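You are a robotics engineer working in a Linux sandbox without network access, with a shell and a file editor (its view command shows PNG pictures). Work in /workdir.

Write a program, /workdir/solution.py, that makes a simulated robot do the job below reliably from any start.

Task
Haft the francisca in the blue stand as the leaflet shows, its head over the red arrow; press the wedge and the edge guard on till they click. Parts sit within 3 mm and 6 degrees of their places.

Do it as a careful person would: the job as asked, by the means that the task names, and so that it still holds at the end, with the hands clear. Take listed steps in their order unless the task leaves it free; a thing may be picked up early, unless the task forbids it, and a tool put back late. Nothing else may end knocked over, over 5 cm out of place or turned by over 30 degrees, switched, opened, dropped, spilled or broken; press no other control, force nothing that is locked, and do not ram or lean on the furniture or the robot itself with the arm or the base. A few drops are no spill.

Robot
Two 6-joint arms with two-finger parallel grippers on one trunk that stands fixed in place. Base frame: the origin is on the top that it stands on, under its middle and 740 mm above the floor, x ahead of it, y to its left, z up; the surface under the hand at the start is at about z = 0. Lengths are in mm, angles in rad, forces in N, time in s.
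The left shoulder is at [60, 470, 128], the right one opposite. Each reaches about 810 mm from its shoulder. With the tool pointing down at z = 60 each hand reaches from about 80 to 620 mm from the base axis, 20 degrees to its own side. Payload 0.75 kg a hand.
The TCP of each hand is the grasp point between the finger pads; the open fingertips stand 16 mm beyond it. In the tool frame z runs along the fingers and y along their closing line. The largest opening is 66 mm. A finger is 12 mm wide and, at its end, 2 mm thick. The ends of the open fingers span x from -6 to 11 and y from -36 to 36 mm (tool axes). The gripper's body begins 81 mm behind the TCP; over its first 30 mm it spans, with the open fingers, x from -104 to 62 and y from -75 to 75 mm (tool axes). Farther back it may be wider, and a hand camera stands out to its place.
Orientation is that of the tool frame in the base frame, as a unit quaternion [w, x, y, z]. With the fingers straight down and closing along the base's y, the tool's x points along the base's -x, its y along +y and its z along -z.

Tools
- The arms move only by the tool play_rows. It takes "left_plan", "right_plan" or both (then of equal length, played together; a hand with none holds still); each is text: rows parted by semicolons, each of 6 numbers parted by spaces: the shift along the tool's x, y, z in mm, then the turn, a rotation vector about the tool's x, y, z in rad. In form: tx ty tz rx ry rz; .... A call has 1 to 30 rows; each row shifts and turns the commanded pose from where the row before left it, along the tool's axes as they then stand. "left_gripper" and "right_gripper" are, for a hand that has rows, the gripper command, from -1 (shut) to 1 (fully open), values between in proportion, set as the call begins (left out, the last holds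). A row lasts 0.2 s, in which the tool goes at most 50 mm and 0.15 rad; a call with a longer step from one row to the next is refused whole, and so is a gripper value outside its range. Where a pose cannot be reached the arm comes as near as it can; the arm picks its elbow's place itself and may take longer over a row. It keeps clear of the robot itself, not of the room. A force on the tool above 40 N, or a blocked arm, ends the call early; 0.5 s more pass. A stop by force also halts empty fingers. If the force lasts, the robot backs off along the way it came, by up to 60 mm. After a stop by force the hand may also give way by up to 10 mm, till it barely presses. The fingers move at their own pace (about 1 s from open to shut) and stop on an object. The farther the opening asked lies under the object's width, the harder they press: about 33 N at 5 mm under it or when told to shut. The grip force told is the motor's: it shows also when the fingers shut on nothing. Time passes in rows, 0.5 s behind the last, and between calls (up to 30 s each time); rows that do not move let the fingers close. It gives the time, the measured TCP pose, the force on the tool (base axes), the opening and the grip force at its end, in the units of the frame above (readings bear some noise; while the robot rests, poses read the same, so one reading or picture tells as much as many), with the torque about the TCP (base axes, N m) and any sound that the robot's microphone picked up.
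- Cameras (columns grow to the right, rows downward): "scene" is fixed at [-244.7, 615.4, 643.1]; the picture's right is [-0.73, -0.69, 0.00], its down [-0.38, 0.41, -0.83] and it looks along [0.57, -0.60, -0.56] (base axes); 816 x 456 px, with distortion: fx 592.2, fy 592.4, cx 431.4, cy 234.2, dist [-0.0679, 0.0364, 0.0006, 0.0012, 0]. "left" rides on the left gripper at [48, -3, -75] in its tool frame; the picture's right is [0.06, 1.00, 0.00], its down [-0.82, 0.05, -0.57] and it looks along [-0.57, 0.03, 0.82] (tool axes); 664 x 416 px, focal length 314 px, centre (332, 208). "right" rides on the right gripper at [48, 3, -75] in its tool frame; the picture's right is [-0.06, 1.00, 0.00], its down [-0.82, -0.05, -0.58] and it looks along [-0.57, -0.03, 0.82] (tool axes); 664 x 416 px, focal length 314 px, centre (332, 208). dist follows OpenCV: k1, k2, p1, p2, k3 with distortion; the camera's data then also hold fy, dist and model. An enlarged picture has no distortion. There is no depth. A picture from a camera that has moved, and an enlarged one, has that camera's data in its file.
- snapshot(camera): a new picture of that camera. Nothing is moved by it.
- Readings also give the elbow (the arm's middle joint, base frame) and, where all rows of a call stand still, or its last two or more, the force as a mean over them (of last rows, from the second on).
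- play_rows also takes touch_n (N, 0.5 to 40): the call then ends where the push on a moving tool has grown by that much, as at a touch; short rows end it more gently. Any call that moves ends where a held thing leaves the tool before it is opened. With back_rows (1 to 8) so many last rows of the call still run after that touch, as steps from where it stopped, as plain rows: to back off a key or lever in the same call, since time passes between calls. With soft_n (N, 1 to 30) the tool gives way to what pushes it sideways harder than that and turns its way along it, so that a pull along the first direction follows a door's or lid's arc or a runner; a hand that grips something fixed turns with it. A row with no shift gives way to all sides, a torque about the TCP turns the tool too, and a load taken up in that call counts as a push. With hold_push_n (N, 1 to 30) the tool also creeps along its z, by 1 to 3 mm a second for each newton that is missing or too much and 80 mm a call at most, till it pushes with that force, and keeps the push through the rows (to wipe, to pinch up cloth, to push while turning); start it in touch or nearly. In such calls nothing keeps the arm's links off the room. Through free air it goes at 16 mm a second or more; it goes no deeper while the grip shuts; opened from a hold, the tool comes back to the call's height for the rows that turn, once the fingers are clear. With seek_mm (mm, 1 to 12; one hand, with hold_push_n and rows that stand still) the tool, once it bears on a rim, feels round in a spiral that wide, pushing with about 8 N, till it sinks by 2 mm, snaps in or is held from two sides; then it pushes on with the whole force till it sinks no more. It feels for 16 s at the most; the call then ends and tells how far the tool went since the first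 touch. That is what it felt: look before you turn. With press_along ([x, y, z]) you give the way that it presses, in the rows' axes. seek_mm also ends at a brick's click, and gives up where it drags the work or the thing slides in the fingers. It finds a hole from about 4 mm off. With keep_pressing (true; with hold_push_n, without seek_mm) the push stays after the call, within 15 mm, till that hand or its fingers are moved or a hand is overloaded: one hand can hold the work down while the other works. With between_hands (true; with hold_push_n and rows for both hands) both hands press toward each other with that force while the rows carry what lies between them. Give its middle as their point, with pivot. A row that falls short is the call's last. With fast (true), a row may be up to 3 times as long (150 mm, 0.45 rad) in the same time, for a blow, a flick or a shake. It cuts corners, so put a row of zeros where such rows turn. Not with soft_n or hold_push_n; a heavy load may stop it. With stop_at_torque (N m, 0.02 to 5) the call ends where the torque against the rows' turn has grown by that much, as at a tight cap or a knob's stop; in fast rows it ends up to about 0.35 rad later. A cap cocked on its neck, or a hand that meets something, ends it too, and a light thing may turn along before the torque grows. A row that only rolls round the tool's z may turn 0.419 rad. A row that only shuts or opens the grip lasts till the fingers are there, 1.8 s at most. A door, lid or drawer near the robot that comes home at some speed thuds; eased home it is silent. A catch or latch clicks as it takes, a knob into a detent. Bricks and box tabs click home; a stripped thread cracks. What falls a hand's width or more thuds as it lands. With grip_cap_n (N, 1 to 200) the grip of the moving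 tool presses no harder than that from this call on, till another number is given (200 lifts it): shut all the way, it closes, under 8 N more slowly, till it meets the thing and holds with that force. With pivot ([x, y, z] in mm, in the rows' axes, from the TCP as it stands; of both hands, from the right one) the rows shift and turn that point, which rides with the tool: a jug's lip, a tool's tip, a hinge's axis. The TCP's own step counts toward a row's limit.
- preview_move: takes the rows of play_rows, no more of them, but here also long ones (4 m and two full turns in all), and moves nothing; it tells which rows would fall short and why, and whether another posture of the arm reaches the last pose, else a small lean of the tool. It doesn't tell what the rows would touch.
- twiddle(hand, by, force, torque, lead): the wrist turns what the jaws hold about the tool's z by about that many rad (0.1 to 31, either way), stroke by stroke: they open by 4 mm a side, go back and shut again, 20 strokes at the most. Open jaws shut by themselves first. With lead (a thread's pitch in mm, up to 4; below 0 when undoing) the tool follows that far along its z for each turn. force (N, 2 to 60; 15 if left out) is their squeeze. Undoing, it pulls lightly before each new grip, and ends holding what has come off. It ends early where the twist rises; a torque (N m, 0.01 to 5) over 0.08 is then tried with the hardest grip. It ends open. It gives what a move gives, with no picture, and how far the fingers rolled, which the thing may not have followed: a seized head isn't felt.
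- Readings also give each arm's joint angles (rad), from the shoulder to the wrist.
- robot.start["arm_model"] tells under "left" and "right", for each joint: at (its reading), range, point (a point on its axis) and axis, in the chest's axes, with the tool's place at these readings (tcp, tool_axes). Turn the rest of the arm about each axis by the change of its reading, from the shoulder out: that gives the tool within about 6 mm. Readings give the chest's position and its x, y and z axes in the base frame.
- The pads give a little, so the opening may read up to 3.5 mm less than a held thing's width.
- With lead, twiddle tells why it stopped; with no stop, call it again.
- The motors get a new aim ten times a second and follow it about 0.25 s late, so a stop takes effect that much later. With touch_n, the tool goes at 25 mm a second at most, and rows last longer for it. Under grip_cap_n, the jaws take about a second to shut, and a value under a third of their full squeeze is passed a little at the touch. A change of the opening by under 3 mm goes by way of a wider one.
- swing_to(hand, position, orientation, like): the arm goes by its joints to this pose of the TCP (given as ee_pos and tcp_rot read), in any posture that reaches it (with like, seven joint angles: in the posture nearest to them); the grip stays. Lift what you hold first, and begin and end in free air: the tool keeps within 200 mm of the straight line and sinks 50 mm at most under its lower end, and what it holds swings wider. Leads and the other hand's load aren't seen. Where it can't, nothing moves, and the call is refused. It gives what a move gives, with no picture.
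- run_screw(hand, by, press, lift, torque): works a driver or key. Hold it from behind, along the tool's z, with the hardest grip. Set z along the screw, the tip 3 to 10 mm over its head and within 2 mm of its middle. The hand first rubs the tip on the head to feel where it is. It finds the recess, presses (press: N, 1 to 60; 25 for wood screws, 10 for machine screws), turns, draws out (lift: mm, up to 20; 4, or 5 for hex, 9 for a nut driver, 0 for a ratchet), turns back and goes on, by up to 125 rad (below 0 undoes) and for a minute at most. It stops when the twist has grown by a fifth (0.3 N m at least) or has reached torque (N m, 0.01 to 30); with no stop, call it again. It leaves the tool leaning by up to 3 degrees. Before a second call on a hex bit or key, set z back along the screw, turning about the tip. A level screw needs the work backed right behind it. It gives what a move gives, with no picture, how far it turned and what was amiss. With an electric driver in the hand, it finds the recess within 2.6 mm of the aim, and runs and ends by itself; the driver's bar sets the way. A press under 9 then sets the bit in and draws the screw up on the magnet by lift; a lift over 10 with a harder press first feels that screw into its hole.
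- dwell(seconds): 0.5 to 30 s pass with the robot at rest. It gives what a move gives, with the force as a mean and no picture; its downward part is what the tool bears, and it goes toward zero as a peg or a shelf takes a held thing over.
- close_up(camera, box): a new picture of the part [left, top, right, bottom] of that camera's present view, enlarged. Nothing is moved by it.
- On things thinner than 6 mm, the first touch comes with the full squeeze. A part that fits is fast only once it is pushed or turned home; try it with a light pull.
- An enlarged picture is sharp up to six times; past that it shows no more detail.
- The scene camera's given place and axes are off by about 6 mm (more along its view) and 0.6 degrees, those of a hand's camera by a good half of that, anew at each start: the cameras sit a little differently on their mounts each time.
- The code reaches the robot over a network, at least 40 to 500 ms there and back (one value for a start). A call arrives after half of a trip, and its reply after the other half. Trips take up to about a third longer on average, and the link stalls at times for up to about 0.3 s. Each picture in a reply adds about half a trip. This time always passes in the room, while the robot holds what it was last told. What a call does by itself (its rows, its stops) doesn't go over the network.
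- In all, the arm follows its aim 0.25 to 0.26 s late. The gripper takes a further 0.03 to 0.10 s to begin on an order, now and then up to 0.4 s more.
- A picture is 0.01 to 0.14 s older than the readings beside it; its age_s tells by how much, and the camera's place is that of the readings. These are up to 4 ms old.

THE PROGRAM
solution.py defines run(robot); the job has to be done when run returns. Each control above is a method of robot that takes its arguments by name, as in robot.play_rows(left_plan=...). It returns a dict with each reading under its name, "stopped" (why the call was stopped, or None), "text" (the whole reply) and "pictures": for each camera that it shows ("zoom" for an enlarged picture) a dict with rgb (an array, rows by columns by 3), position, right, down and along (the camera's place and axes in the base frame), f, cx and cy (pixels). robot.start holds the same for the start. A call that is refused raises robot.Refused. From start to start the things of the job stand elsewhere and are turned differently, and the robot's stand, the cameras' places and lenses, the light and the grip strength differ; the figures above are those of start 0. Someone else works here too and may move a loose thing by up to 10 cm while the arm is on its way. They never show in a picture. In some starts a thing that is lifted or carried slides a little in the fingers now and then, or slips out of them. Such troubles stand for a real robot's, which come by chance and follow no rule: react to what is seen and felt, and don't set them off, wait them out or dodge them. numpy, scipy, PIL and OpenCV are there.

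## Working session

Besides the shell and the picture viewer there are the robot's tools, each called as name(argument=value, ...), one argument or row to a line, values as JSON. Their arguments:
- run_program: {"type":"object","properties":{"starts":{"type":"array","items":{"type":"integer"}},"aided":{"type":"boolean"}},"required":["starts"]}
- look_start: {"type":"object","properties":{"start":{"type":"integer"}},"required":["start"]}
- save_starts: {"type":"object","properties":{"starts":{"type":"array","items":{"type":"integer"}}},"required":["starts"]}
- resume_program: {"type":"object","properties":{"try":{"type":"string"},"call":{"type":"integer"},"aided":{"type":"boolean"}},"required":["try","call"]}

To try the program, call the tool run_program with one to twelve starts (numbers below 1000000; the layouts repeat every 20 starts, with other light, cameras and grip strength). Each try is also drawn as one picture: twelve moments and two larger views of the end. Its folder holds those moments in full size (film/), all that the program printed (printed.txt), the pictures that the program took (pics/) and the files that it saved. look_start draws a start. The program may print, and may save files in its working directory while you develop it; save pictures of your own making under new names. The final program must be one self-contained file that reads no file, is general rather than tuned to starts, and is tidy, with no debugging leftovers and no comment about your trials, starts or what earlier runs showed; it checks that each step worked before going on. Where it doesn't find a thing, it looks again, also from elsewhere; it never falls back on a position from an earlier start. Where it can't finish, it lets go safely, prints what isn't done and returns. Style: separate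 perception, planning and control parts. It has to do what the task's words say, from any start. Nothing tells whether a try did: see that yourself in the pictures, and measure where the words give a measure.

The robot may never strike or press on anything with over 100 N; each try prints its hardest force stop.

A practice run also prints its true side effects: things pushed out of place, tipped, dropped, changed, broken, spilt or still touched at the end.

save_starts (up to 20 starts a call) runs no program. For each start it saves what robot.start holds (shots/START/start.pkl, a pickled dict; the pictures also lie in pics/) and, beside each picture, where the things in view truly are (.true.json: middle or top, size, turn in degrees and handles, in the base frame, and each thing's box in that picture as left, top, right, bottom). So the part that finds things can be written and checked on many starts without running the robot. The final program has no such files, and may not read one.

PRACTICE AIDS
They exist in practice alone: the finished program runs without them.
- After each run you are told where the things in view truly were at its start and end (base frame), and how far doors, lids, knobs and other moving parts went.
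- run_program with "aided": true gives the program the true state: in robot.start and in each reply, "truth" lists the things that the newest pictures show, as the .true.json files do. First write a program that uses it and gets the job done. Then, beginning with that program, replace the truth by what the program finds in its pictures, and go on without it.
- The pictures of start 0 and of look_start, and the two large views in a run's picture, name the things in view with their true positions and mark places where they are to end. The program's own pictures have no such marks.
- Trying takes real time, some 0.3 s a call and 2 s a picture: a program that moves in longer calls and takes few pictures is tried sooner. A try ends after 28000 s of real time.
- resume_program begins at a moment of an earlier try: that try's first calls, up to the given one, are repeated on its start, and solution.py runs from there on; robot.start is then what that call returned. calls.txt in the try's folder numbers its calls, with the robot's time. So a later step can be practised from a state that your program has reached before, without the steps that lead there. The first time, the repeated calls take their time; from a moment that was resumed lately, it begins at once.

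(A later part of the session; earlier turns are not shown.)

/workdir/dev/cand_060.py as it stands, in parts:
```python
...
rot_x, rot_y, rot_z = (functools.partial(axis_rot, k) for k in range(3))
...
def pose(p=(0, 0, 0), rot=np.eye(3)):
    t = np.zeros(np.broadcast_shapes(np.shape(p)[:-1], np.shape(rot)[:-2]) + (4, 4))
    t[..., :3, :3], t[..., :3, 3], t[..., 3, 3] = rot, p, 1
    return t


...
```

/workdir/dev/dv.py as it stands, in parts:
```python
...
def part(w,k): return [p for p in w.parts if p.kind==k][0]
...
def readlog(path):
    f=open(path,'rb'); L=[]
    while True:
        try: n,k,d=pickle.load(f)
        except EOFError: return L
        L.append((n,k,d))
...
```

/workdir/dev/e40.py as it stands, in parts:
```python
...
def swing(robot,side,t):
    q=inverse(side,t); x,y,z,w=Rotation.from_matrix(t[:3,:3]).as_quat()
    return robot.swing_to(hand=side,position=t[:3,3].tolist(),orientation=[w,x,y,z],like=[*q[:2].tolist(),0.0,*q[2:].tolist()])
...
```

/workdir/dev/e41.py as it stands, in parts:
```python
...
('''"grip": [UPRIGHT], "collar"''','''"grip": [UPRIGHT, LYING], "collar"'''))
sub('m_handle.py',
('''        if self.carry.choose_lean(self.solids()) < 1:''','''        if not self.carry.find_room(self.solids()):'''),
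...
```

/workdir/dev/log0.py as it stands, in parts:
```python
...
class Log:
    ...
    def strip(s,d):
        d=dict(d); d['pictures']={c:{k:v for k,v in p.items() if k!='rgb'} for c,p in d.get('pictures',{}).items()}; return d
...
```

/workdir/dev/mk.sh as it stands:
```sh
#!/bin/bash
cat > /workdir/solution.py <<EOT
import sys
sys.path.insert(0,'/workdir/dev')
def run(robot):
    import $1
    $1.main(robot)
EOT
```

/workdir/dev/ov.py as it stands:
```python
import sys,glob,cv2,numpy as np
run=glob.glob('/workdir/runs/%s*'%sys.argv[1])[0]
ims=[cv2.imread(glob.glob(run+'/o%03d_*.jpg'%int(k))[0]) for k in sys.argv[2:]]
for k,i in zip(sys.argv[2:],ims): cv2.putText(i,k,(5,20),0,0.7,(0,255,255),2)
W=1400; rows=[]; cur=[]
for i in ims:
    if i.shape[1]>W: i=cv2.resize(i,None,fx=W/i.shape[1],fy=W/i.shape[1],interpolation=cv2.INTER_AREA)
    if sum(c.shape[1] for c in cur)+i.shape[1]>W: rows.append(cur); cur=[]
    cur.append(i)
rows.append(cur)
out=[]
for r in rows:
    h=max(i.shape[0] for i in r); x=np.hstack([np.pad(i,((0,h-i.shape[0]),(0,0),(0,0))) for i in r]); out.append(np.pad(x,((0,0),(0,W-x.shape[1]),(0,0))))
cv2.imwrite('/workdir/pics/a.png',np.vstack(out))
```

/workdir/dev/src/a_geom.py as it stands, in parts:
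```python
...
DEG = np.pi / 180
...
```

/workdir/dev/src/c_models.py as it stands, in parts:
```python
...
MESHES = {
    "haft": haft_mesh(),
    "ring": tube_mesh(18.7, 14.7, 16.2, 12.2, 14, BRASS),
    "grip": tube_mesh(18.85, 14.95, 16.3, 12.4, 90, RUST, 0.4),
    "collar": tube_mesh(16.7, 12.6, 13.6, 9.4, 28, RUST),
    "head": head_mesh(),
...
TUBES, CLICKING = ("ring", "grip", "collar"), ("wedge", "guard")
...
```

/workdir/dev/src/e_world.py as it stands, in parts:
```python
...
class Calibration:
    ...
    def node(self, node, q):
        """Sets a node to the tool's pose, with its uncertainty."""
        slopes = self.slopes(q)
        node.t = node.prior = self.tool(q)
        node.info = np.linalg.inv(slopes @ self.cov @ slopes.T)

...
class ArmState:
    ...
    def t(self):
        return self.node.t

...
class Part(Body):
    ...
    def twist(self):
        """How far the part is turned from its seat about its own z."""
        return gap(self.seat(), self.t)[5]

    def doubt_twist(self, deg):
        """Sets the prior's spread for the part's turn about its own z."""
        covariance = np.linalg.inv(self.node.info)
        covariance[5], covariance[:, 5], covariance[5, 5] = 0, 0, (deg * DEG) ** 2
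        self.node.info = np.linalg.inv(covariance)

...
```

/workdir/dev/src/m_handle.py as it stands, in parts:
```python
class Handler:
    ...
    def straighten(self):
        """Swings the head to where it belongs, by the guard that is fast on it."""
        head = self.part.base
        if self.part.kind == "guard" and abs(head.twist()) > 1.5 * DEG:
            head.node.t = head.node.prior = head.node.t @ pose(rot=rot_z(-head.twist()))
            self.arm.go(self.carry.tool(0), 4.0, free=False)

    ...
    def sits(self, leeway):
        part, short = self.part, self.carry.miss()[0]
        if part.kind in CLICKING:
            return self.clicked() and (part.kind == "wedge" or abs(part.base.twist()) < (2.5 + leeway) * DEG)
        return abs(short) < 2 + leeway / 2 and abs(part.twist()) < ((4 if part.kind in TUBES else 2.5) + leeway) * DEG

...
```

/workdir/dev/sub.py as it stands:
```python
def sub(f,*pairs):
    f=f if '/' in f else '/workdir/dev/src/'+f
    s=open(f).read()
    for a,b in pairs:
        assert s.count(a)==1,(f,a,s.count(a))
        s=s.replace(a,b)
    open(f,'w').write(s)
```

```bash
cd /workdir/dev; ls /workdir/runs/060_start305; cat > t133.py <<'E'
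from dv import *
import re
print({k:(MESHES[k].middle.round(1),MESHES[k].low.round(1),MESHES[k].high.round(1)) for k in ('head','wedge','haft')})
for d in sorted(glob.glob('/workdir/runs/05[5-9]*')):
    L=readlog(d+'/log.pkl'); T=[x[2]['truth'] for x in L if x[2].get('truth') and len(x[2]['truth'])>=8]
    if not T: continue
    T={t['name'].split()[-1]:t for t in T[-1]}
    tw=[l for l in open(d+'/dev.txt') if 'inspect True' in l]
    if 'guard' in T and T['guard']['centre'][2]>240: print(d[-12:],'head yaw %.1f'%((T['guard']['centre'][0]-T['wedge']['centre'][0])/116/DEG),'haft',T['haft']['yaw'],'wedge',T['wedge']['yaw'],tw[-1].split('twists')[1].strip(), len([t for t in tw if len(t.split('[')[1].split())>=8]))
E
python t133.py
```

```text
calls.txt
film
film.png
pics
printed.txt
solution.py
{'head': (array([49.2,  0. , 39. ]), array([-23. , -13.7,  -2.2]), array([121.4,  13.7,  80.2])), 'wedge': (array([ 0. ,  0. , 21.5]), array([-10. ,  -3.5,   0. ]), array([10. ,  3.5, 43. ])), 'haft': (array([  0.,   0., 156.]), array([-18. , -13.4,   0. ]), array([ 18. ,  13.4, 312. ]))}
055_start241 head yaw 0.0 haft 90.0 wedge 89.0 [-0.7 -2.2  0.2  0.7  0.6  0.7  0.   0.1] 1
055_start242 head yaw 0.0 haft 90.0 wedge -89.0 [ 1.1  1.9  0.   1.6 -2.2 -1.1  0.1  0.6] 1
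055_start245 head yaw -0.5 haft 90.0 wedge -91.0 [-0.9 -0.3 -1.2  3.2  2.8  0.9  0.4 -0.5] 1
055_start252 head yaw 0.5 haft 90.0 wedge -91.0 [-0.4 -2.5  0.4 -0.9 -0.4  1.4 -0.3 -0.5] 1
055_start253 head yaw 0.0 haft 90.0 wedge -90.0 [-0.1 -0.8 -0.1  2.5 -0.4  0.6  0.1 -0.6] 1
055_start258 head yaw -0.5 haft 90.0 wedge -91.0 [ 0.1 -0.9  0.2  1.1 -0.2 -0.4 -0.3  0.2] 1
055_start259 head yaw -0.5 haft 90.0 wedge -91.0 [-0.4 -0.1 -1.1 -3.1 -0.3  0.1  0.2 -0.1] 2
056_start257 head yaw 0.0 haft 90.0 wedge -91.0 [-1.1  0.1  0.1  0.2  0.2  1.9  0.2 -0.7] 2
056_start261 head yaw 1.5 haft 91.0 wedge -91.0 [-0.4 -1.1 -1.3  3.7  0.8  2.4  0.1 -0.5] 2
056_start262 head yaw 0.0 haft 90.0 wedge -89.0 [ 0.7  2.8 -0.   3.5  0.5 -1.3  0.2 -0.6] 1
056_start271 head yaw 0.5 haft 90.0 wedge -91.0 [-1.4  0.4 -0.3 -1.2  0.1  1.9  0.   0.4] 2
056_start274 head yaw -0.5 haft 90.0 wedge -93.0 [-1.6 -2.2 -1.  -1.2  0.5  1.3 -0.6 -1.1] 2
056_start276 head yaw 1.0 haft -90.0 wedge 91.0 [ 1.4 -2.3  0.7  2.  -1.6 -0.1 -0.3  1.5] 2
056_start279 head yaw 0.0 haft 90.0 wedge -89.0 [ 1.   2.1  1.7 -3.2 -0.5 -1.3  0.4 -1.2] 1
057_start260 head yaw 0.0 haft 90.0 wedge -92.0 [-1.  -1.5 -1.6 -0.6 -1.4  1.2 -0.2 -0.5] 2
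057_start263 head yaw 0.0 haft 90.0 wedge -90.0 [ 0.4  1.3 -0.1  0.8  0.2 -0.1 -0.  -0.1] 1
057_start264 head yaw 0.0 haft 90.0 wedge -90.0 [ 1.1 -0.4 -0.   2.7 -2.6 -1.6 -0.3 -1.3] 1
057_start267 head yaw 0.0 haft -90.0 wedge 90.0 [-0.9 -1.5  0.2  4.   0.9  1.2  0.3 -0.1] 2
057_start270 head yaw 0.0 haft -90.0 wedge 90.0 [-0.2 -0.6  0.6 -2.1  2.2  0.1  0.2  0.4] 1
057_start275 head yaw 0.0 haft 90.0 wedge -90.0 [ 0.8  0.9 -0.2  2.4  1.7 -0.7  0.   0.1] 1
057_start299 head yaw 0.0 haft 90.0 wedge -89.0 [ 1.2  1.9  2.5 -3.7 -2.  -1.5  0.2 -0.8] 1
058_start239 head yaw -0.5 haft 90.0 wedge -90.0 [ 0.4 -0.5 -2.2  0.3 -0.5 -0.6  0.1 -0.8] 1
058_start278 head yaw 0.0 haft 90.0 wedge -91.0 [-0.3  1.4  1.5  2.1 -1.9 -0.2  0.  -0.5] 1
058_start281 head yaw 0.0 haft 90.0 wedge -91.0 [-0.4 -0.7  1.1  0.4 -0.1  1.3  0.2 -0.3] 1
058_start282 head yaw 0.0 haft 90.0 wedge -90.0 [ 0.3 -1.5 -0.8 -0.7 -1.1 -0.7  0.1 -0.5] 2
058_start284 head yaw 0.0 haft 90.0 wedge -92.0 [-1.   0.6  1.7 -1.   0.2  1.5  0.1  0.2] 1
058_start287 head yaw 2.0 haft -89.0 wedge 90.0 [-0.1 -1.1 -2.4  2.2 -0.6  2.4  0.5  0.1] 2
058_start295 head yaw -0.5 haft 90.0 wedge -90.0 [ 0.4  0.4  1.   3.5 -1.9 -1.   0.1 -0.6] 1
058_start296 head yaw 0.0 haft -90.0 wedge 90.0 [-0.2 -1.2 -1.2  0.3 -1.8 -0.1  0.3  0.2] 2
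059_start287 head yaw 0.5 haft -90.0 wedge 90.0 [-0.5 -1.1 -2.4  2.3 -0.6  1.3  0.3  0.6] 2
```

View /workdir/runs/060_start305/film.png

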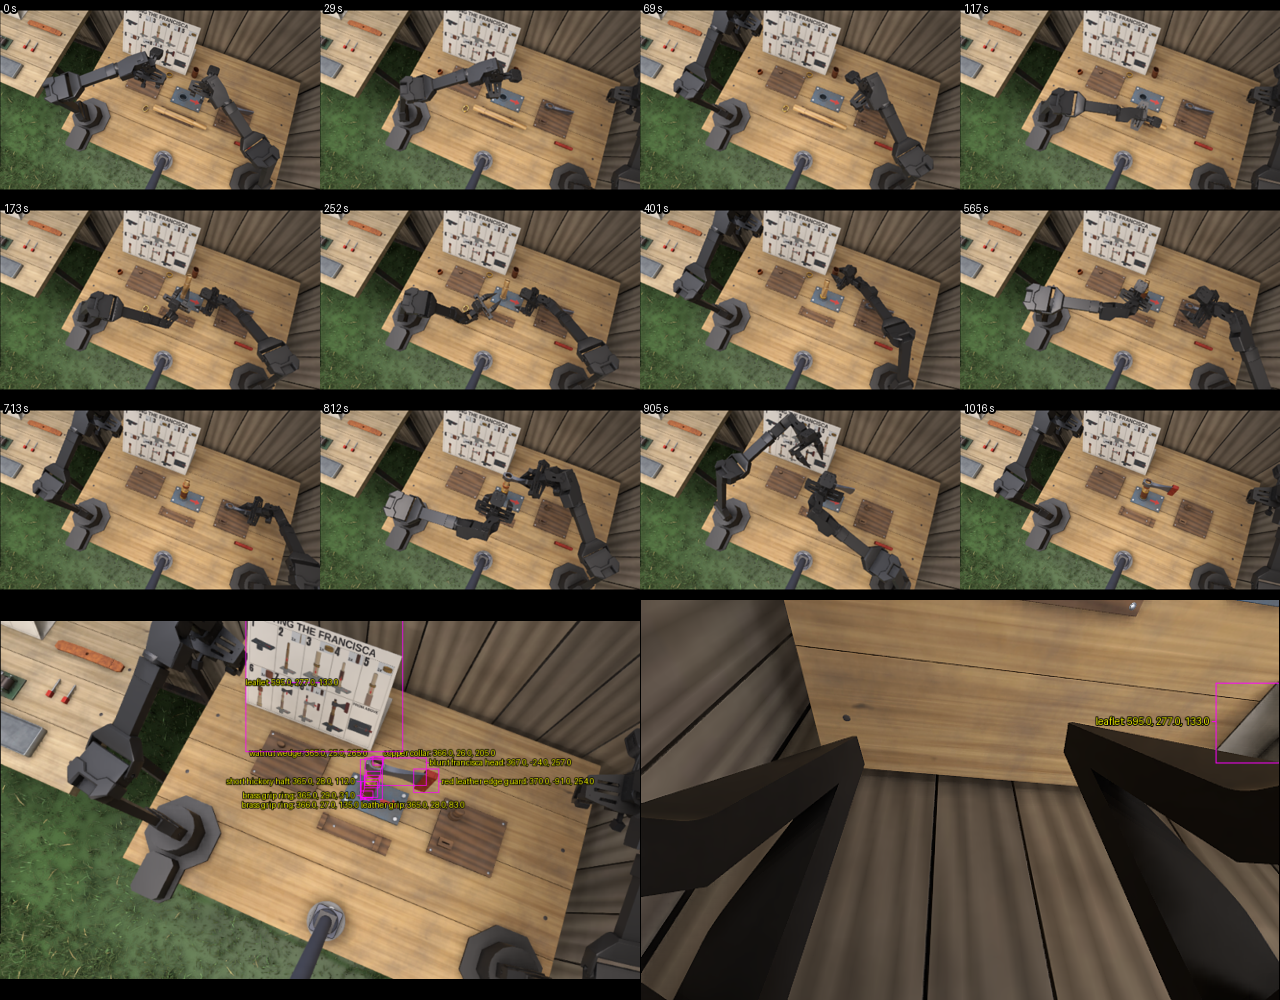

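```bash
cd /workdir/dev; cat > t134.py <<'E'
from dv import *
import re
rows=[]
for d in sorted(glob.glob('/workdir/runs/05[0-8]*')):
    if not os.path.exists(d+'/log.pkl'): continue
    L=readlog(d+'/log.pkl'); T=[x[2]['truth'] for x in L if x[2].get('truth') and len(x[2]['truth'])>=8]
    if not T: continue
    tw=[l for l in open(d+'/dev.txt') if 'inspect True' in l]
    if not tw: continue
    E=[np.array(t.split('[')[1].strip()[:-1].split(),float) for t in tw]
    if len(E[-1])<8: continue
    tubes=sorted([t for t in T[-1] if t['name'].split()[-1] in TUBES],key=lambda t:t['centre'][2])
    true=[(t['yaw'])%180-90 for t in tubes]
    acc=[([e[-1]+e[0] for e in E if len(e)==k] or [np.nan]) for k in (2,3,4,5)]
    print(d[-12:],true,[np.round(a,1).tolist() for a in acc]); rows.append(true)
print(np.std(rows,0),np.abs(rows).max(0))
E
python t134.py
```

```text
050_start227 [3.0, 4.0, -3.0, -2.0] [[nan], [nan], [-2.4], [1.2]]
051_start209 [-2.0, -2.0, 0.0, -1.0] [[nan], [nan], [0.6], [-1.2]]
052_start240 [0.0, 1.0, 0.0, 0.0] [[3.2], [1.0], [2.3], [1.3]]
052_start243 [0.0, 0.0, -2.0, 1.0] [[-2.3], [0.3], [-2.6], [0.5]]
052_start244 [0.0, 0.0, 0.0, -1.0] [[5.8, 4.8], [2.4], [-1.3], [-0.1]]
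052_start246 [-4.0, -2.0, -1.0, -1.0] [[8.1, 0.2], [-1.8], [2.9], [-1.8]]
052_start247 [0.0, 0.0, 3.0, 0.0] [[2.0], [-1.5], [0.9], [-1.2]]
052_start248 [1.0, 4.0, 3.0, 1.0] [[1.2], [2.7], [6.3, 7.0, 6.9], [0.6]]
052_start249 [-1.0, 1.0, 1.0, 2.0] [[-3.5], [0.5], [-0.7], [-0.4]]
052_start250 [0.0, 1.0, 0.0, 0.0] [[1.9], [1.1], [-1.9], [0.4]]
052_start251 [1.0, 0.0, 1.0, -1.0] [[-1.8], [-0.2], [-3.0], [-1.8]]
055_start241 [1.0, 0.0, 2.0, 0.0] [[-2.8], [-1.1], [0.7], [0.2]]
055_start242 [2.0, 0.0, 1.0, 0.0] [[2.6], [0.2], [1.4], [-1.2]]
055_start245 [3.0, 0.0, 0.0, 0.0] [[-1.7], [-2.5], [5.0, 2.1], [5.0, 2.0]]
055_start252 [-1.0, 0.0, 0.0, 0.0] [[-5.3, -3.3], [-1.1], [-1.9], [-0.6]]
055_start253 [0.0, 4.0, 2.0, 0.0] [[-1.1], [-0.9], [-5.2, -1.5], [-0.2]]
055_start258 [-1.0, 0.0, -1.0, 0.0] [[-1.0], [-0.4], [0.1], [-0.3]]
055_start259 [3.0, 2.0, -3.0, 0.0] [[-0.6], [-5.8, -1.5], [-5.1, -4.0], [-0.9]]
056_start257 [2.0, -1.0, -2.0, 1.0] [[-1.1], [-1.0], [-0.6], [-0.7]]
056_start261 [1.0, 0.0, 3.0, 1.0] [[-1.9], [-2.8], [2.9], [-1.2]]
056_start262 [2.0, 0.0, 3.0, 1.0] [[3.1], [-0.4], [3.3], [0.5]]
056_start271 [3.0, -1.0, -1.0, 1.0] [[-6.0, -0.6], [-1.1], [-2.0], [0.3]]
056_start274 [0.0, 1.0, 0.0, 0.0] [[-3.1], [-2.1], [-1.6], [0.1]]
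056_start276 [1.0, 2.0, 0.0, 2.0] [[-0.8], [2.5], [3.6], [-1.0]]
056_start279 [2.0, 1.0, -1.0, 1.0] [[2.4], [1.3], [-4.1], [0.0]]
057_start260 [0.0, -1.0, -1.0, -1.0] [[-2.2], [-2.9], [4.5, -1.0], [-2.5]]
057_start263 [-1.0, 1.0, -1.0, 0.0] [[1.3], [-0.9], [1.1], [0.5]]
057_start264 [-1.0, 0.0, 2.0, -4.0] [[0.3], [1.3], [3.1], [-2.4]]
057_start267 [-1.0, 1.0, 2.0, -1.0] [[-2.8], [-1.3], [3.0], [-0.1]]
057_start270 [-3.0, 0.0, 1.0, 0.0] [[-0.8], [-0.2], [-6.9, -3.2], [0.8]]
057_start275 [1.0, 1.0, 0.0, 2.0] [[1.2], [0.3], [5.8, 7.0, 2.6], [1.8]]
057_start299 [0.0, 2.0, -3.0, -1.0] [[2.4], [3.7], [-5.0, -4.4], [-1.6]]
058_start239 [2.0, 1.0, 1.0, 0.0] [[0.4], [-1.8], [1.0], [-1.1]]
058_start278 [0.0, 0.0, -2.0, -1.0] [[0.6], [0.2], [3.9, 0.9], [-1.9]]
058_start281 [3.0, 1.0, 2.0, 0.0] [[-1.2], [-0.2], [-0.2], [-0.8]]
058_start282 [2.0, 0.0, 1.0, 0.0] [[-1.5], [-1.1], [-0.8], [-0.7]]
058_start284 [1.0, 4.0, -3.0, -2.0] [[-0.9], [0.7], [-2.0], [-0.7]]
058_start287 [1.0, 1.0, -1.0, 0.0] [[-2.0], [-3.0], [3.8, 5.7, 2.4], [0.3]]
058_start295 [-3.0, 0.0, 0.0, -1.0] [[4.5, 0.5], [1.0], [3.4], [-1.8]]
058_start296 [2.0, 2.0, -3.0, -1.0] [[-0.8], [0.3], [-0.5], [-2.5]]
[1.7  1.44 1.77 1.14] [4. 4. 3. 4.]
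```

```bash
cd /workdir/dev; cp cand_060.py good_060.py; python - <<'E'
from sub import sub
sub('e_world.py',('''    def doubt_twist(self, deg):''','''    def swing(self):
        """How far a part on the haft is turned from the way that the stand's arrow points."""
        return self.twist() + self.base.twist()

    def doubt_twist(self, deg):'''))
sub('m_handle.py',('''        if self.part.kind == "guard" and abs(head.twist()) > 1.5 * DEG:
            head.node.t = head.node.prior = head.node.t @ pose(rot=rot_z(-head.twist()))
''','''        if self.part.kind == "guard" and abs(head.swing()) > 1.2 * DEG:
            head.node.t = head.node.prior = head.node.t @ pose(rot=rot_z(-head.swing()))
'''),
('''abs(part.base.twist()) < (2.5 + leeway) * DEG)''','''abs(part.base.swing()) < (1.5 + leeway / 2) * DEG)'''))
E
./mk.sh full
```

```text
(no output)
```

run_program(
  starts=[310,311,312,313,314,317,319,322],
  aided=true,
)

```text
start 310: the program ran to its end; ended at 733 s after 399 calls; force stops 0; side effects: none; picture: runs/061_start310/film.png
truly, at the start (base frame, mm): short hickory haft middle [95.0, -46.0, 25.0], turned 0.0 degrees; brass grip ring middle [167.0, 85.0, 7.0], turned -40.0 degrees; leather grip middle [187.0, 313.0, 55.0], turned -174.0 degrees; brass grip ring middle [229.0, 178.0, 17.0], turned -141.0 degrees; copper collar middle [228.0, 55.0, 18.0], turned -80.0 degrees; blunt francisca head middle [250.0, -324.0, 73.0], turned 91.0 degrees; walnut wedge middle [165.0, -275.0, 32.0], turned -90.0 degrees; red leather edge guard middle [196.0, -126.0, 22.0], turned -127.0 degrees; leaflet middle [407.0, 303.0, 133.0], turned -80.0 degrees
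truly, at the end (base frame, mm): short hickory haft middle [215.0, -22.0, 112.0], turned -90.0 degrees; brass grip ring middle [215.0, -23.0, 135.0], turned -89.0 degrees; leather grip middle [215.0, -22.0, 83.0], turned 89.0 degrees; brass grip ring middle [215.0, -21.0, 31.0], turned 90.0 degrees; copper collar middle [215.0, -24.0, 205.0], turned -87.0 degrees; blunt francisca head middle [214.0, -74.0, 257.0], turned 85.0 degrees; walnut wedge middle [215.0, -25.0, 265.0], turned 90.0 degrees; red leather edge guard middle [214.0, -141.0, 254.0], turned -93.0 degrees; leaflet middle [407.0, 303.0, 133.0], turned -80.0 degrees
The francisca is hafted.
calls 399 real 598 cpu 115

start 311: the program ran to its end; ended at 719 s after 404 calls; force stops 0; side effects: none; picture: runs/061_start311/film.png
truly, at the start (base frame, mm): short hickory haft middle [195.0, 54.0, 25.0], turned 0.0 degrees; brass grip ring middle [382.0, 276.0, 17.0], turned 21.0 degrees; leather grip middle [229.0, 102.0, 36.0], turned 83.0 degrees; brass grip ring middle [481.0, 66.0, 7.0], turned 80.0 degrees; copper collar middle [399.0, -66.0, 14.0], turned 162.0 degrees; blunt francisca head middle [350.0, -224.0, 73.0], turned 91.0 degrees; walnut wedge middle [265.0, -175.0, 32.0], turned -90.0 degrees; red leather edge guard middle [89.0, 1.0, 14.0], turned -106.0 degrees; leaflet middle [564.0, 340.0, 133.0], turned -90.0 degrees
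truly, at the end (base frame, mm): short hickory haft middle [315.0, 78.0, 112.0], turned 90.0 degrees; brass grip ring middle [315.0, 79.0, 31.0], turned -90.0 degrees; leather grip middle [315.0, 78.0, 83.0], turned 90.0 degrees; brass grip ring middle [315.0, 78.0, 135.0], turned 92.0 degrees; copper collar middle [315.0, 76.0, 205.0], turned 90.0 degrees; blunt francisca head middle [315.0, 26.0, 257.0], turned 93.0 degrees; walnut wedge middle [315.0, 75.0, 265.0], turned -90.0 degrees; red leather edge guard middle [316.0, -41.0, 254.0], turned 102.0 degrees; leaflet middle [564.0, 340.0, 133.0], turned -90.0 degrees
The francisca is hafted.
calls 404 real 567 cpu 110

start 312: the program ran to its end; ended at 659 s after 392 calls; force stops 0; side effects: none; picture: runs/061_start312/film.png
truly, at the start (base frame, mm): short hickory haft middle [145.0, 4.0, 25.0], turned 0.0 degrees; brass grip ring middle [334.0, 117.0, 7.0], turned -2.0 degrees; leather grip middle [381.0, 242.0, 37.0], turned 81.0 degrees; brass grip ring middle [55.0, 97.0, 7.0], turned -20.0 degrees; copper collar middle [158.0, 209.0, 14.0], turned 59.0 degrees; blunt francisca head middle [300.0, -274.0, 73.0], turned 91.0 degrees; walnut wedge middle [214.0, -225.0, 32.0], turned -90.0 degrees; red leather edge guard middle [377.0, -67.0, 14.0], turned -100.0 degrees; leaflet middle [496.0, 347.0, 133.0], turned -89.0 degrees
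truly, at the end (base frame, mm): short hickory haft middle [265.0, 28.0, 112.0], turned 90.0 degrees; brass grip ring middle [265.0, 28.0, 135.0], turned 91.0 degrees; leather grip middle [265.0, 28.0, 83.0], turned -89.0 degrees; brass grip ring middle [265.0, 29.0, 31.0], turned -91.0 degrees; copper collar middle [264.0, 26.0, 205.0], turned 88.0 degrees; blunt francisca head middle [266.0, -24.0, 257.0], turned 98.0 degrees; walnut wedge middle [265.0, 25.0, 265.0], turned -91.0 degrees; red leather edge guard middle [267.0, -91.0, 254.0], turned -77.0 degrees; leaflet middle [496.0, 347.0, 133.0], turned -89.0 degrees
The francisca is hafted.
calls 392 real 557 cpu 106

start 313: the program ran to its end; ended at 692 s after 401 calls; force stops 0; side effects: none; picture: runs/061_start313/film.png
truly, at the start (base frame, mm): short hickory haft middle [195.0, -46.0, 25.0], turned 0.0 degrees; brass grip ring middle [330.0, -128.0, 15.0], turned -112.0 degrees; leather grip middle [429.0, 65.0, 15.0], turned -164.0 degrees; brass grip ring middle [261.0, 112.0, 14.0], turned -63.0 degrees; copper collar middle [278.0, 399.0, 14.0], turned 101.0 degrees; blunt francisca head middle [350.0, -324.0, 73.0], turned 91.0 degrees; walnut wedge middle [264.0, -275.0, 32.0], turned -90.0 degrees; red leather edge guard middle [135.0, -229.0, 14.0], turned 106.0 degrees; leaflet middle [541.0, 230.0, 133.0], turned -86.0 degrees
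truly, at the end (base frame, mm): short hickory haft middle [315.0, -22.0, 112.0], turned 90.0 degrees; brass grip ring middle [315.0, -23.0, 135.0], turned 88.0 degrees; leather grip middle [315.0, -22.0, 83.0], turned 91.0 degrees; brass grip ring middle [315.0, -21.0, 31.0], turned -92.0 degrees; copper collar middle [315.0, -24.0, 205.0], turned -91.0 degrees; blunt francisca head middle [315.0, -74.0, 257.0], turned 86.0 degrees; walnut wedge middle [315.0, -25.0, 265.0], turned -89.0 degrees; red leather edge guard middle [314.0, -141.0, 254.0], turned 92.0 degrees; leaflet middle [541.0, 230.0, 133.0], turned -86.0 degrees
The francisca is hafted.
calls 401 real 572 cpu 112

start 314: the program ran to its end; ended at 682 s after 384 calls; force stops 0; side effects: none; picture: runs/061_start314/film.png
truly, at the start (base frame, mm): short hickory haft middle [245.0, -46.0, 25.0], turned 0.0 degrees; brass grip ring middle [191.0, 198.0, 7.0], turned -63.0 degrees; leather grip middle [474.0, 0.0, 45.0], turned -58.0 degrees; brass grip ring middle [357.0, 381.0, 7.0], turned -45.0 degrees; copper collar middle [494.0, -95.0, 14.0], turned 24.0 degrees; blunt francisca head middle [400.0, -324.0, 73.0], turned 91.0 degrees; walnut wedge middle [315.0, -275.0, 32.0], turned -90.0 degrees; red leather edge guard middle [374.0, -192.0, 14.0], turned 174.0 degrees; leaflet middle [597.0, 252.0, 133.0], turned -88.0 degrees
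truly, at the end (base frame, mm): short hickory haft middle [365.0, -22.0, 112.0], turned 90.0 degrees; brass grip ring middle [365.0, -22.0, 135.0], turned -94.0 degrees; leather grip middle [365.0, -22.0, 83.0], turned -91.0 degrees; brass grip ring middle [365.0, -21.0, 31.0], turned -88.0 degrees; copper collar middle [365.0, -23.0, 205.0], turned 90.0 degrees; blunt francisca head middle [364.0, -74.0, 257.0], turned 81.0 degrees; walnut wedge middle [365.0, -25.0, 265.0], turned -91.0 degrees; red leather edge guard middle [363.0, -141.0, 254.0], turned 78.0 degrees; leaflet middle [597.0, 252.0, 133.0], turned -88.0 degrees
The francisca is hafted.
calls 384 real 544 cpu 97

start 317: the program ran to its end; ended at 747 s after 401 calls; force stops 0; side effects: none; picture: runs/061_start317/film.png
truly, at the start (base frame, mm): short hickory haft middle [195.0, 54.0, 25.0], turned 0.0 degrees; brass grip ring middle [85.0, 136.0, 7.0], turned 163.0 degrees; leather grip middle [471.0, 25.0, 45.0], turned -91.0 degrees; brass grip ring middle [310.0, 297.0, 17.0], turned -62.0 degrees; copper collar middle [83.0, 245.0, 14.0], turned -19.0 degrees; blunt francisca head middle [350.0, -224.0, 73.0], turned 91.0 degrees; walnut wedge middle [265.0, -175.0, 32.0], turned -90.0 degrees; red leather edge guard middle [157.0, -257.0, 14.0], turned 134.0 degrees; leaflet middle [542.0, 405.0, 133.0], turned -91.0 degrees
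truly, at the end (base frame, mm): short hickory haft middle [315.0, 78.0, 112.0], turned 90.0 degrees; leather grip middle [315.0, 78.0, 83.0], turned -94.0 degrees; brass grip ring middle [315.0, 79.0, 31.0], turned -90.0 degrees; copper collar middle [315.0, 76.0, 205.0], turned 90.0 degrees; blunt francisca head middle [314.0, 26.0, 257.0], turned 86.0 degrees; walnut wedge middle [315.0, 75.0, 265.0], turned -93.0 degrees; red leather edge guard middle [314.0, -41.0, 254.0], turned -94.0 degrees; leaflet middle [542.0, 405.0, 133.0], turned -91.0 degrees
The francisca is hafted.
calls 401 real 577 cpu 107

start 319: the program ran to its end; ended at 925 s after 476 calls; force stops 0; side effects: none; picture: runs/061_start319/film.png
truly, at the start (base frame, mm): short hickory haft middle [245.0, 54.0, 25.0], turned 0.0 degrees; brass grip ring middle [529.0, -10.0, 7.0], turned 50.0 degrees; leather grip middle [322.0, 231.0, 55.0], turned -155.0 degrees; brass grip ring middle [139.0, 289.0, 7.0], turned -80.0 degrees; copper collar middle [187.0, 113.0, 14.0], turned 95.0 degrees; blunt francisca head middle [400.0, -224.0, 73.0], turned 91.0 degrees; walnut wedge middle [315.0, -175.0, 32.0], turned -90.0 degrees; red leather edge guard middle [246.0, -295.0, 8.0], turned 113.0 degrees; leaflet middle [546.0, 380.0, 133.0], turned -92.0 degrees
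truly, at the end (base frame, mm): short hickory haft middle [365.0, 78.0, 112.0], turned 90.0 degrees; brass grip ring middle [365.0, 77.0, 135.0], turned 89.0 degrees; leather grip middle [365.0, 78.0, 83.0], turned 90.0 degrees; brass grip ring middle [365.0, 79.0, 31.0], turned -91.0 degrees; copper collar middle [365.0, 76.0, 205.0], turned 91.0 degrees; blunt francisca head middle [364.0, 26.0, 257.0], turned 83.0 degrees; walnut wedge middle [365.0, 75.0, 265.0], turned -91.0 degrees; red leather edge guard middle [364.0, -41.0, 254.0], turned -88.0 degrees; leaflet middle [546.0, 380.0, 133.0], turned -92.0 degrees
Trouble: the ring is not where it was thought to be
Trouble: the left arm was stopped: stopped in row 10 (left hand): the held thing left the tool; the commanded pose is now the measured one
The francisca is hafted.
calls 476 real 657 cpu 120

start 322: the program ran to its end; ended at 967 s after 492 calls; force stops 0; side effects: none; picture: runs/061_start322/film.png
truly, at the start (base frame, mm): short hickory haft middle [195.0, 54.0, 25.0], turned 0.0 degrees; brass grip ring middle [213.0, 253.0, 7.0], turned 121.0 degrees; leather grip middle [319.0, 168.0, 19.0], turned -33.0 degrees; brass grip ring middle [254.0, 89.0, 12.0], turned -11.0 degrees; copper collar middle [267.0, 36.0, 22.0], turned 34.0 degrees; blunt francisca head middle [350.0, -224.0, 73.0], turned 91.0 degrees; walnut wedge middle [265.0, -175.0, 32.0], turned -90.0 degrees; red leather edge guard middle [148.0, -265.0, 14.0], turned 86.0 degrees; leaflet middle [517.0, 294.0, 133.0], turned -93.0 degrees
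truly, at the end (base frame, mm): short hickory haft middle [315.0, 78.0, 112.0], turned 90.0 degrees; brass grip ring middle [315.0, 79.0, 31.0], turned 91.0 degrees; leather grip middle [315.0, 78.0, 83.0], turned -89.0 degrees; brass grip ring middle [315.0, 77.0, 135.0], turned 87.0 degrees; copper collar middle [314.0, 76.0, 205.0], turned -90.0 degrees; blunt francisca head middle [315.0, 26.0, 257.0], turned 94.0 degrees; walnut wedge middle [314.0, 75.0, 265.0], turned -90.0 degrees; red leather edge guard middle [316.0, -41.0, 254.0], turned -75.0 degrees; leaflet middle [517.0, 294.0, 133.0], turned -93.0 degrees
Trouble: the left arm was stopped: stopped in row 10 (left hand): the held thing left the tool; the commanded pose is now the measured one
Trouble: the left arm was stopped: stopped in row 8 (left hand): the held thing left the tool; the commanded pose is now the measured one
Trouble: the left arm was stopped: stopped in row 9 (left hand): the held thing left the tool; the commanded pose is now the measured one
The francisca is hafted.
calls 492 real 684 cpu 141
```

```bash
cd /workdir/dev; python - <<'E'
from dv import *
L=readlog('/workdir/runs/061_start317/log.pkl')
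for i,x in enumerate(L):
    if x[2].get('truth') and i>300: print(i,[t['centre'] for t in x[2]['truth'] if 'ring' in t['name']])
E
ls /workdir/runs/061_start317 | grep ^o0 | tail -3; k=$(ls /workdir/runs/061_start317 | grep ^o0 | grep -i wedge | tail -1 | cut -c2-4); python ov.py 061_start317 $k; python - <<'E'
import cv2
a=cv2.imread('/workdir/runs/061_start317/film.png'); b=cv2.imread('/workdir/pics/a.png')
cv2.imwrite('/workdir/pics/a.png',cv2.vconcat([cv2.resize(b,(1280,b.shape[0]*1280//1400)),a[400:]]))
E
```

```text
301 [[315.0, 80.0, 135.0], [316.0, 80.0, 31.0]]
302 [[315.0, 80.0, 135.0], [316.0, 80.0, 31.0]]
303 [[315.0, 80.0, 135.0], [316.0, 80.0, 31.0]]
304 [[315.0, 80.0, 135.0], [316.0, 80.0, 31.0]]
305 [[315.0, 80.0, 135.0], [316.0, 80.0, 31.0]]
306 [[315.0, 80.0, 135.0], [316.0, 80.0, 31.0]]
307 [[315.0, 79.0, 135.0], [316.0, 80.0, 31.0]]
308 [[315.0, 79.0, 135.0], [316.0, 80.0, 31.0]]
309 [[315.0, 79.0, 135.0], [316.0, 80.0, 31.0]]
310 [[315.0, 79.0, 135.0], [316.0, 80.0, 31.0]]
311 [[314.0, 79.0, 135.0], [315.0, 79.0, 31.0]]
312 [[314.0, 79.0, 135.0], [315.0, 79.0, 31.0]]
313 [[314.0, 79.0, 135.0], [315.0, 79.0, 31.0]]
314 [[314.0, 79.0, 135.0], [315.0, 79.0, 31.0]]
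315 [[315.0, 78.0, 135.0], [316.0, 79.0, 31.0]]
316 [[315.0, 78.0, 135.0], [316.0, 79.0, 31.0]]
317 [[315.0, 79.0, 135.0], [316.0, 80.0, 31.0]]
318 [[314.0, 79.0, 135.0], [315.0, 80.0, 31.0]]
319 [[315.0, 77.0, 135.0], [316.0, 79.0, 31.0]]
320 [[315.0, 77.0, 135.0], [316.0, 79.0, 31.0]]
321 [[315.0, 77.0, 135.0], [316.0, 79.0, 31.0]]
322 [[315.0, 77.0, 135.0], [316.0, 79.0, 31.0]]
323 [[315.0, 77.0, 135.0], [316.0, 79.0, 31.0]]
324 [[315.0, 77.0, 135.0], [316.0, 79.0, 31.0]]
325 [[315.0, 77.0, 135.0], [316.0, 79.0, 31.0]]
326 [[315.0, 77.0, 135.0], [316.0, 79.0, 31.0]]
327 [[315.0, 77.0, 135.0], [316.0, 79.0, 31.0]]
328 [[315.0, 77.0, 135.0], [316.0, 79.0, 31.0]]
329 [[315.0, 77.0, 135.0], [316.0, 79.0, 31.0]]
330 [[315.0, 77.0, 135.0], [316.0, 79.0, 31.0]]
331 [[315.0, 77.0, 135.0], [316.0, 79.0, 31.0]]
332 [[315.0, 77.0, 135.0], [316.0, 79.0, 31.0]]
333 [[315.0, 77.0, 135.0], [316.0, 79.0, 31.0]]
334 [[315.0, 77.0, 135.0], [316.0, 79.0, 31.0]]
335 [[315.0, 77.0, 135.0], [316.0, 79.0, 31.0]]
336 [[315.0, 77.0, 135.0], [316.0, 79.0, 31.0]]
337 [[315.0, 77.0, 135.0], [316.0, 79.0, 31.0]]
338 [[315.0, 77.0, 135.0], [316.0, 79.0, 31.0]]
339 [[315.0, 77.0, 135.0], [316.0, 79.0, 31.0]]
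340 [[315.0, 77.0, 135.0], [316.0, 79.0, 31.0]]
341 [[315.0, 77.0, 135.0], [316.0, 79.0, 31.0]]
342 [[315.0, 77.0, 135.0], [316.0, 79.0, 31.0]]
343 [[315.0, 77.0, 135.0], [316.0, 79.0, 31.0]]
344 [[315.0, 77.0, 135.0], [316.0, 79.0, 31.0]]
345 [[316.0, 79.0, 31.0]]
346 [[315.0, 77.0, 135.0], [316.0, 79.0, 31.0]]
347 [[315.0, 77.0, 135.0], [316.0, 79.0, 31.0]]
348 [[315.0, 77.0, 135.0], [316.0, 79.0, 31.0]]
349 [[316.0, 79.0, 31.0]]
350 [[315.0, 77.0, 135.0], [316.0, 79.0, 31.0]]
351 [[315.0, 77.0, 135.0], [316.0, 79.0, 31.0]]
352 [[315.0, 77.0, 135.0], [315.0, 79.0, 31.0]]
353 [[315.0, 77.0, 135.0], [316.0, 79.0, 31.0]]
354 [[314.0, 77.0, 135.0], [315.0, 79.0, 31.0]]
355 [[314.0, 77.0, 135.0], [315.0, 79.0, 31.0]]
356 [[314.0, 77.0, 135.0], [315.0, 79.0, 31.0]]
357 [[314.0, 77.0, 135.0], [315.0, 79.0, 31.0]]
358 [[314.0, 77.0, 135.0], [315.0, 79.0, 31.0]]
359 [[314.0, 77.0, 135.0], [315.0, 79.0, 31.0]]
360 [[314.0, 77.0, 135.0], [315.0, 79.0, 31.0]]
361 [[314.0, 77.0, 135.0], [315.0, 79.0, 31.0]]
362 [[314.0, 77.0, 135.0], [315.0, 79.0, 31.0]]
363 [[314.0, 77.0, 135.0], [315.0, 79.0, 31.0]]
364 [[314.0, 77.0, 135.0], [315.0, 79.0, 31.0]]
365 [[314.0, 77.0, 135.0], [315.0, 79.0, 31.0]]
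366 [[314.0, 77.0, 135.0], [315.0, 79.0, 31.0]]
367 [[314.0, 77.0, 135.0], [315.0, 79.0, 31.0]]
368 [[314.0, 77.0, 135.0], [315.0, 79.0, 31.0]]
369 [[314.0, 77.0, 135.0], [315.0, 79.0, 31.0]]
370 [[314.0, 77.0, 135.0], [315.0, 79.0, 31.0]]
371 [[314.0, 77.0, 135.0], [315.0, 79.0, 31.0]]
372 [[314.0, 77.0, 135.0], [315.0, 79.0, 31.0]]
373 [[314.0, 77.0, 135.0], [315.0, 79.0, 31.0]]
374 [[314.0, 77.0, 135.0], [315.0, 79.0, 31.0]]
375 [[314.0, 77.0, 135.0], [315.0, 79.0, 31.0]]
376 [[314.0, 77.0, 135.0], [315.0, 79.0, 31.0]]
377 [[314.0, 77.0, 135.0], [315.0, 79.0, 31.0]]
378 [[314.0, 77.0, 135.0], [315.0, 79.0, 31.0]]
379 [[314.0, 77.0, 135.0], [315.0, 79.0, 31.0]]
380 [[314.0, 77.0, 135.0], [315.0, 79.0, 31.0]]
381 [[314.0, 77.0, 135.0], [315.0, 79.0, 31.0]]
382 [[315.0, 79.0, 31.0]]
383 [[315.0, 79.0, 31.0]]
384 [[315.0, 79.0, 31.0]]
385 [[315.0, 79.0, 31.0]]
386 [[315.0, 79.0, 31.0]]
387 [[315.0, 79.0, 31.0]]
388 [[315.0, 79.0, 31.0]]
389 [[315.0, 79.0, 31.0]]
390 [[316.0, 80.0, 31.0]]
391 [[315.0, 80.0, 31.0]]
392 [[316.0, 80.0, 31.0]]
393 [[315.0, 80.0, 31.0]]
394 [[315.0, 79.0, 31.0]]
395 [[315.0, 79.0, 31.0]]
396 [[315.0, 79.0, 31.0]]
397 [[315.0, 79.0, 31.0]]
398 [[315.0, 79.0, 31.0]]
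399 [[315.0, 79.0, 31.0]]
400 [[315.0, 79.0, 31.0]]
401 [[315.0, 79.0, 31.0]]
o052_guard.jpg
o053_guard.jpg
o054_guard.jpg
```

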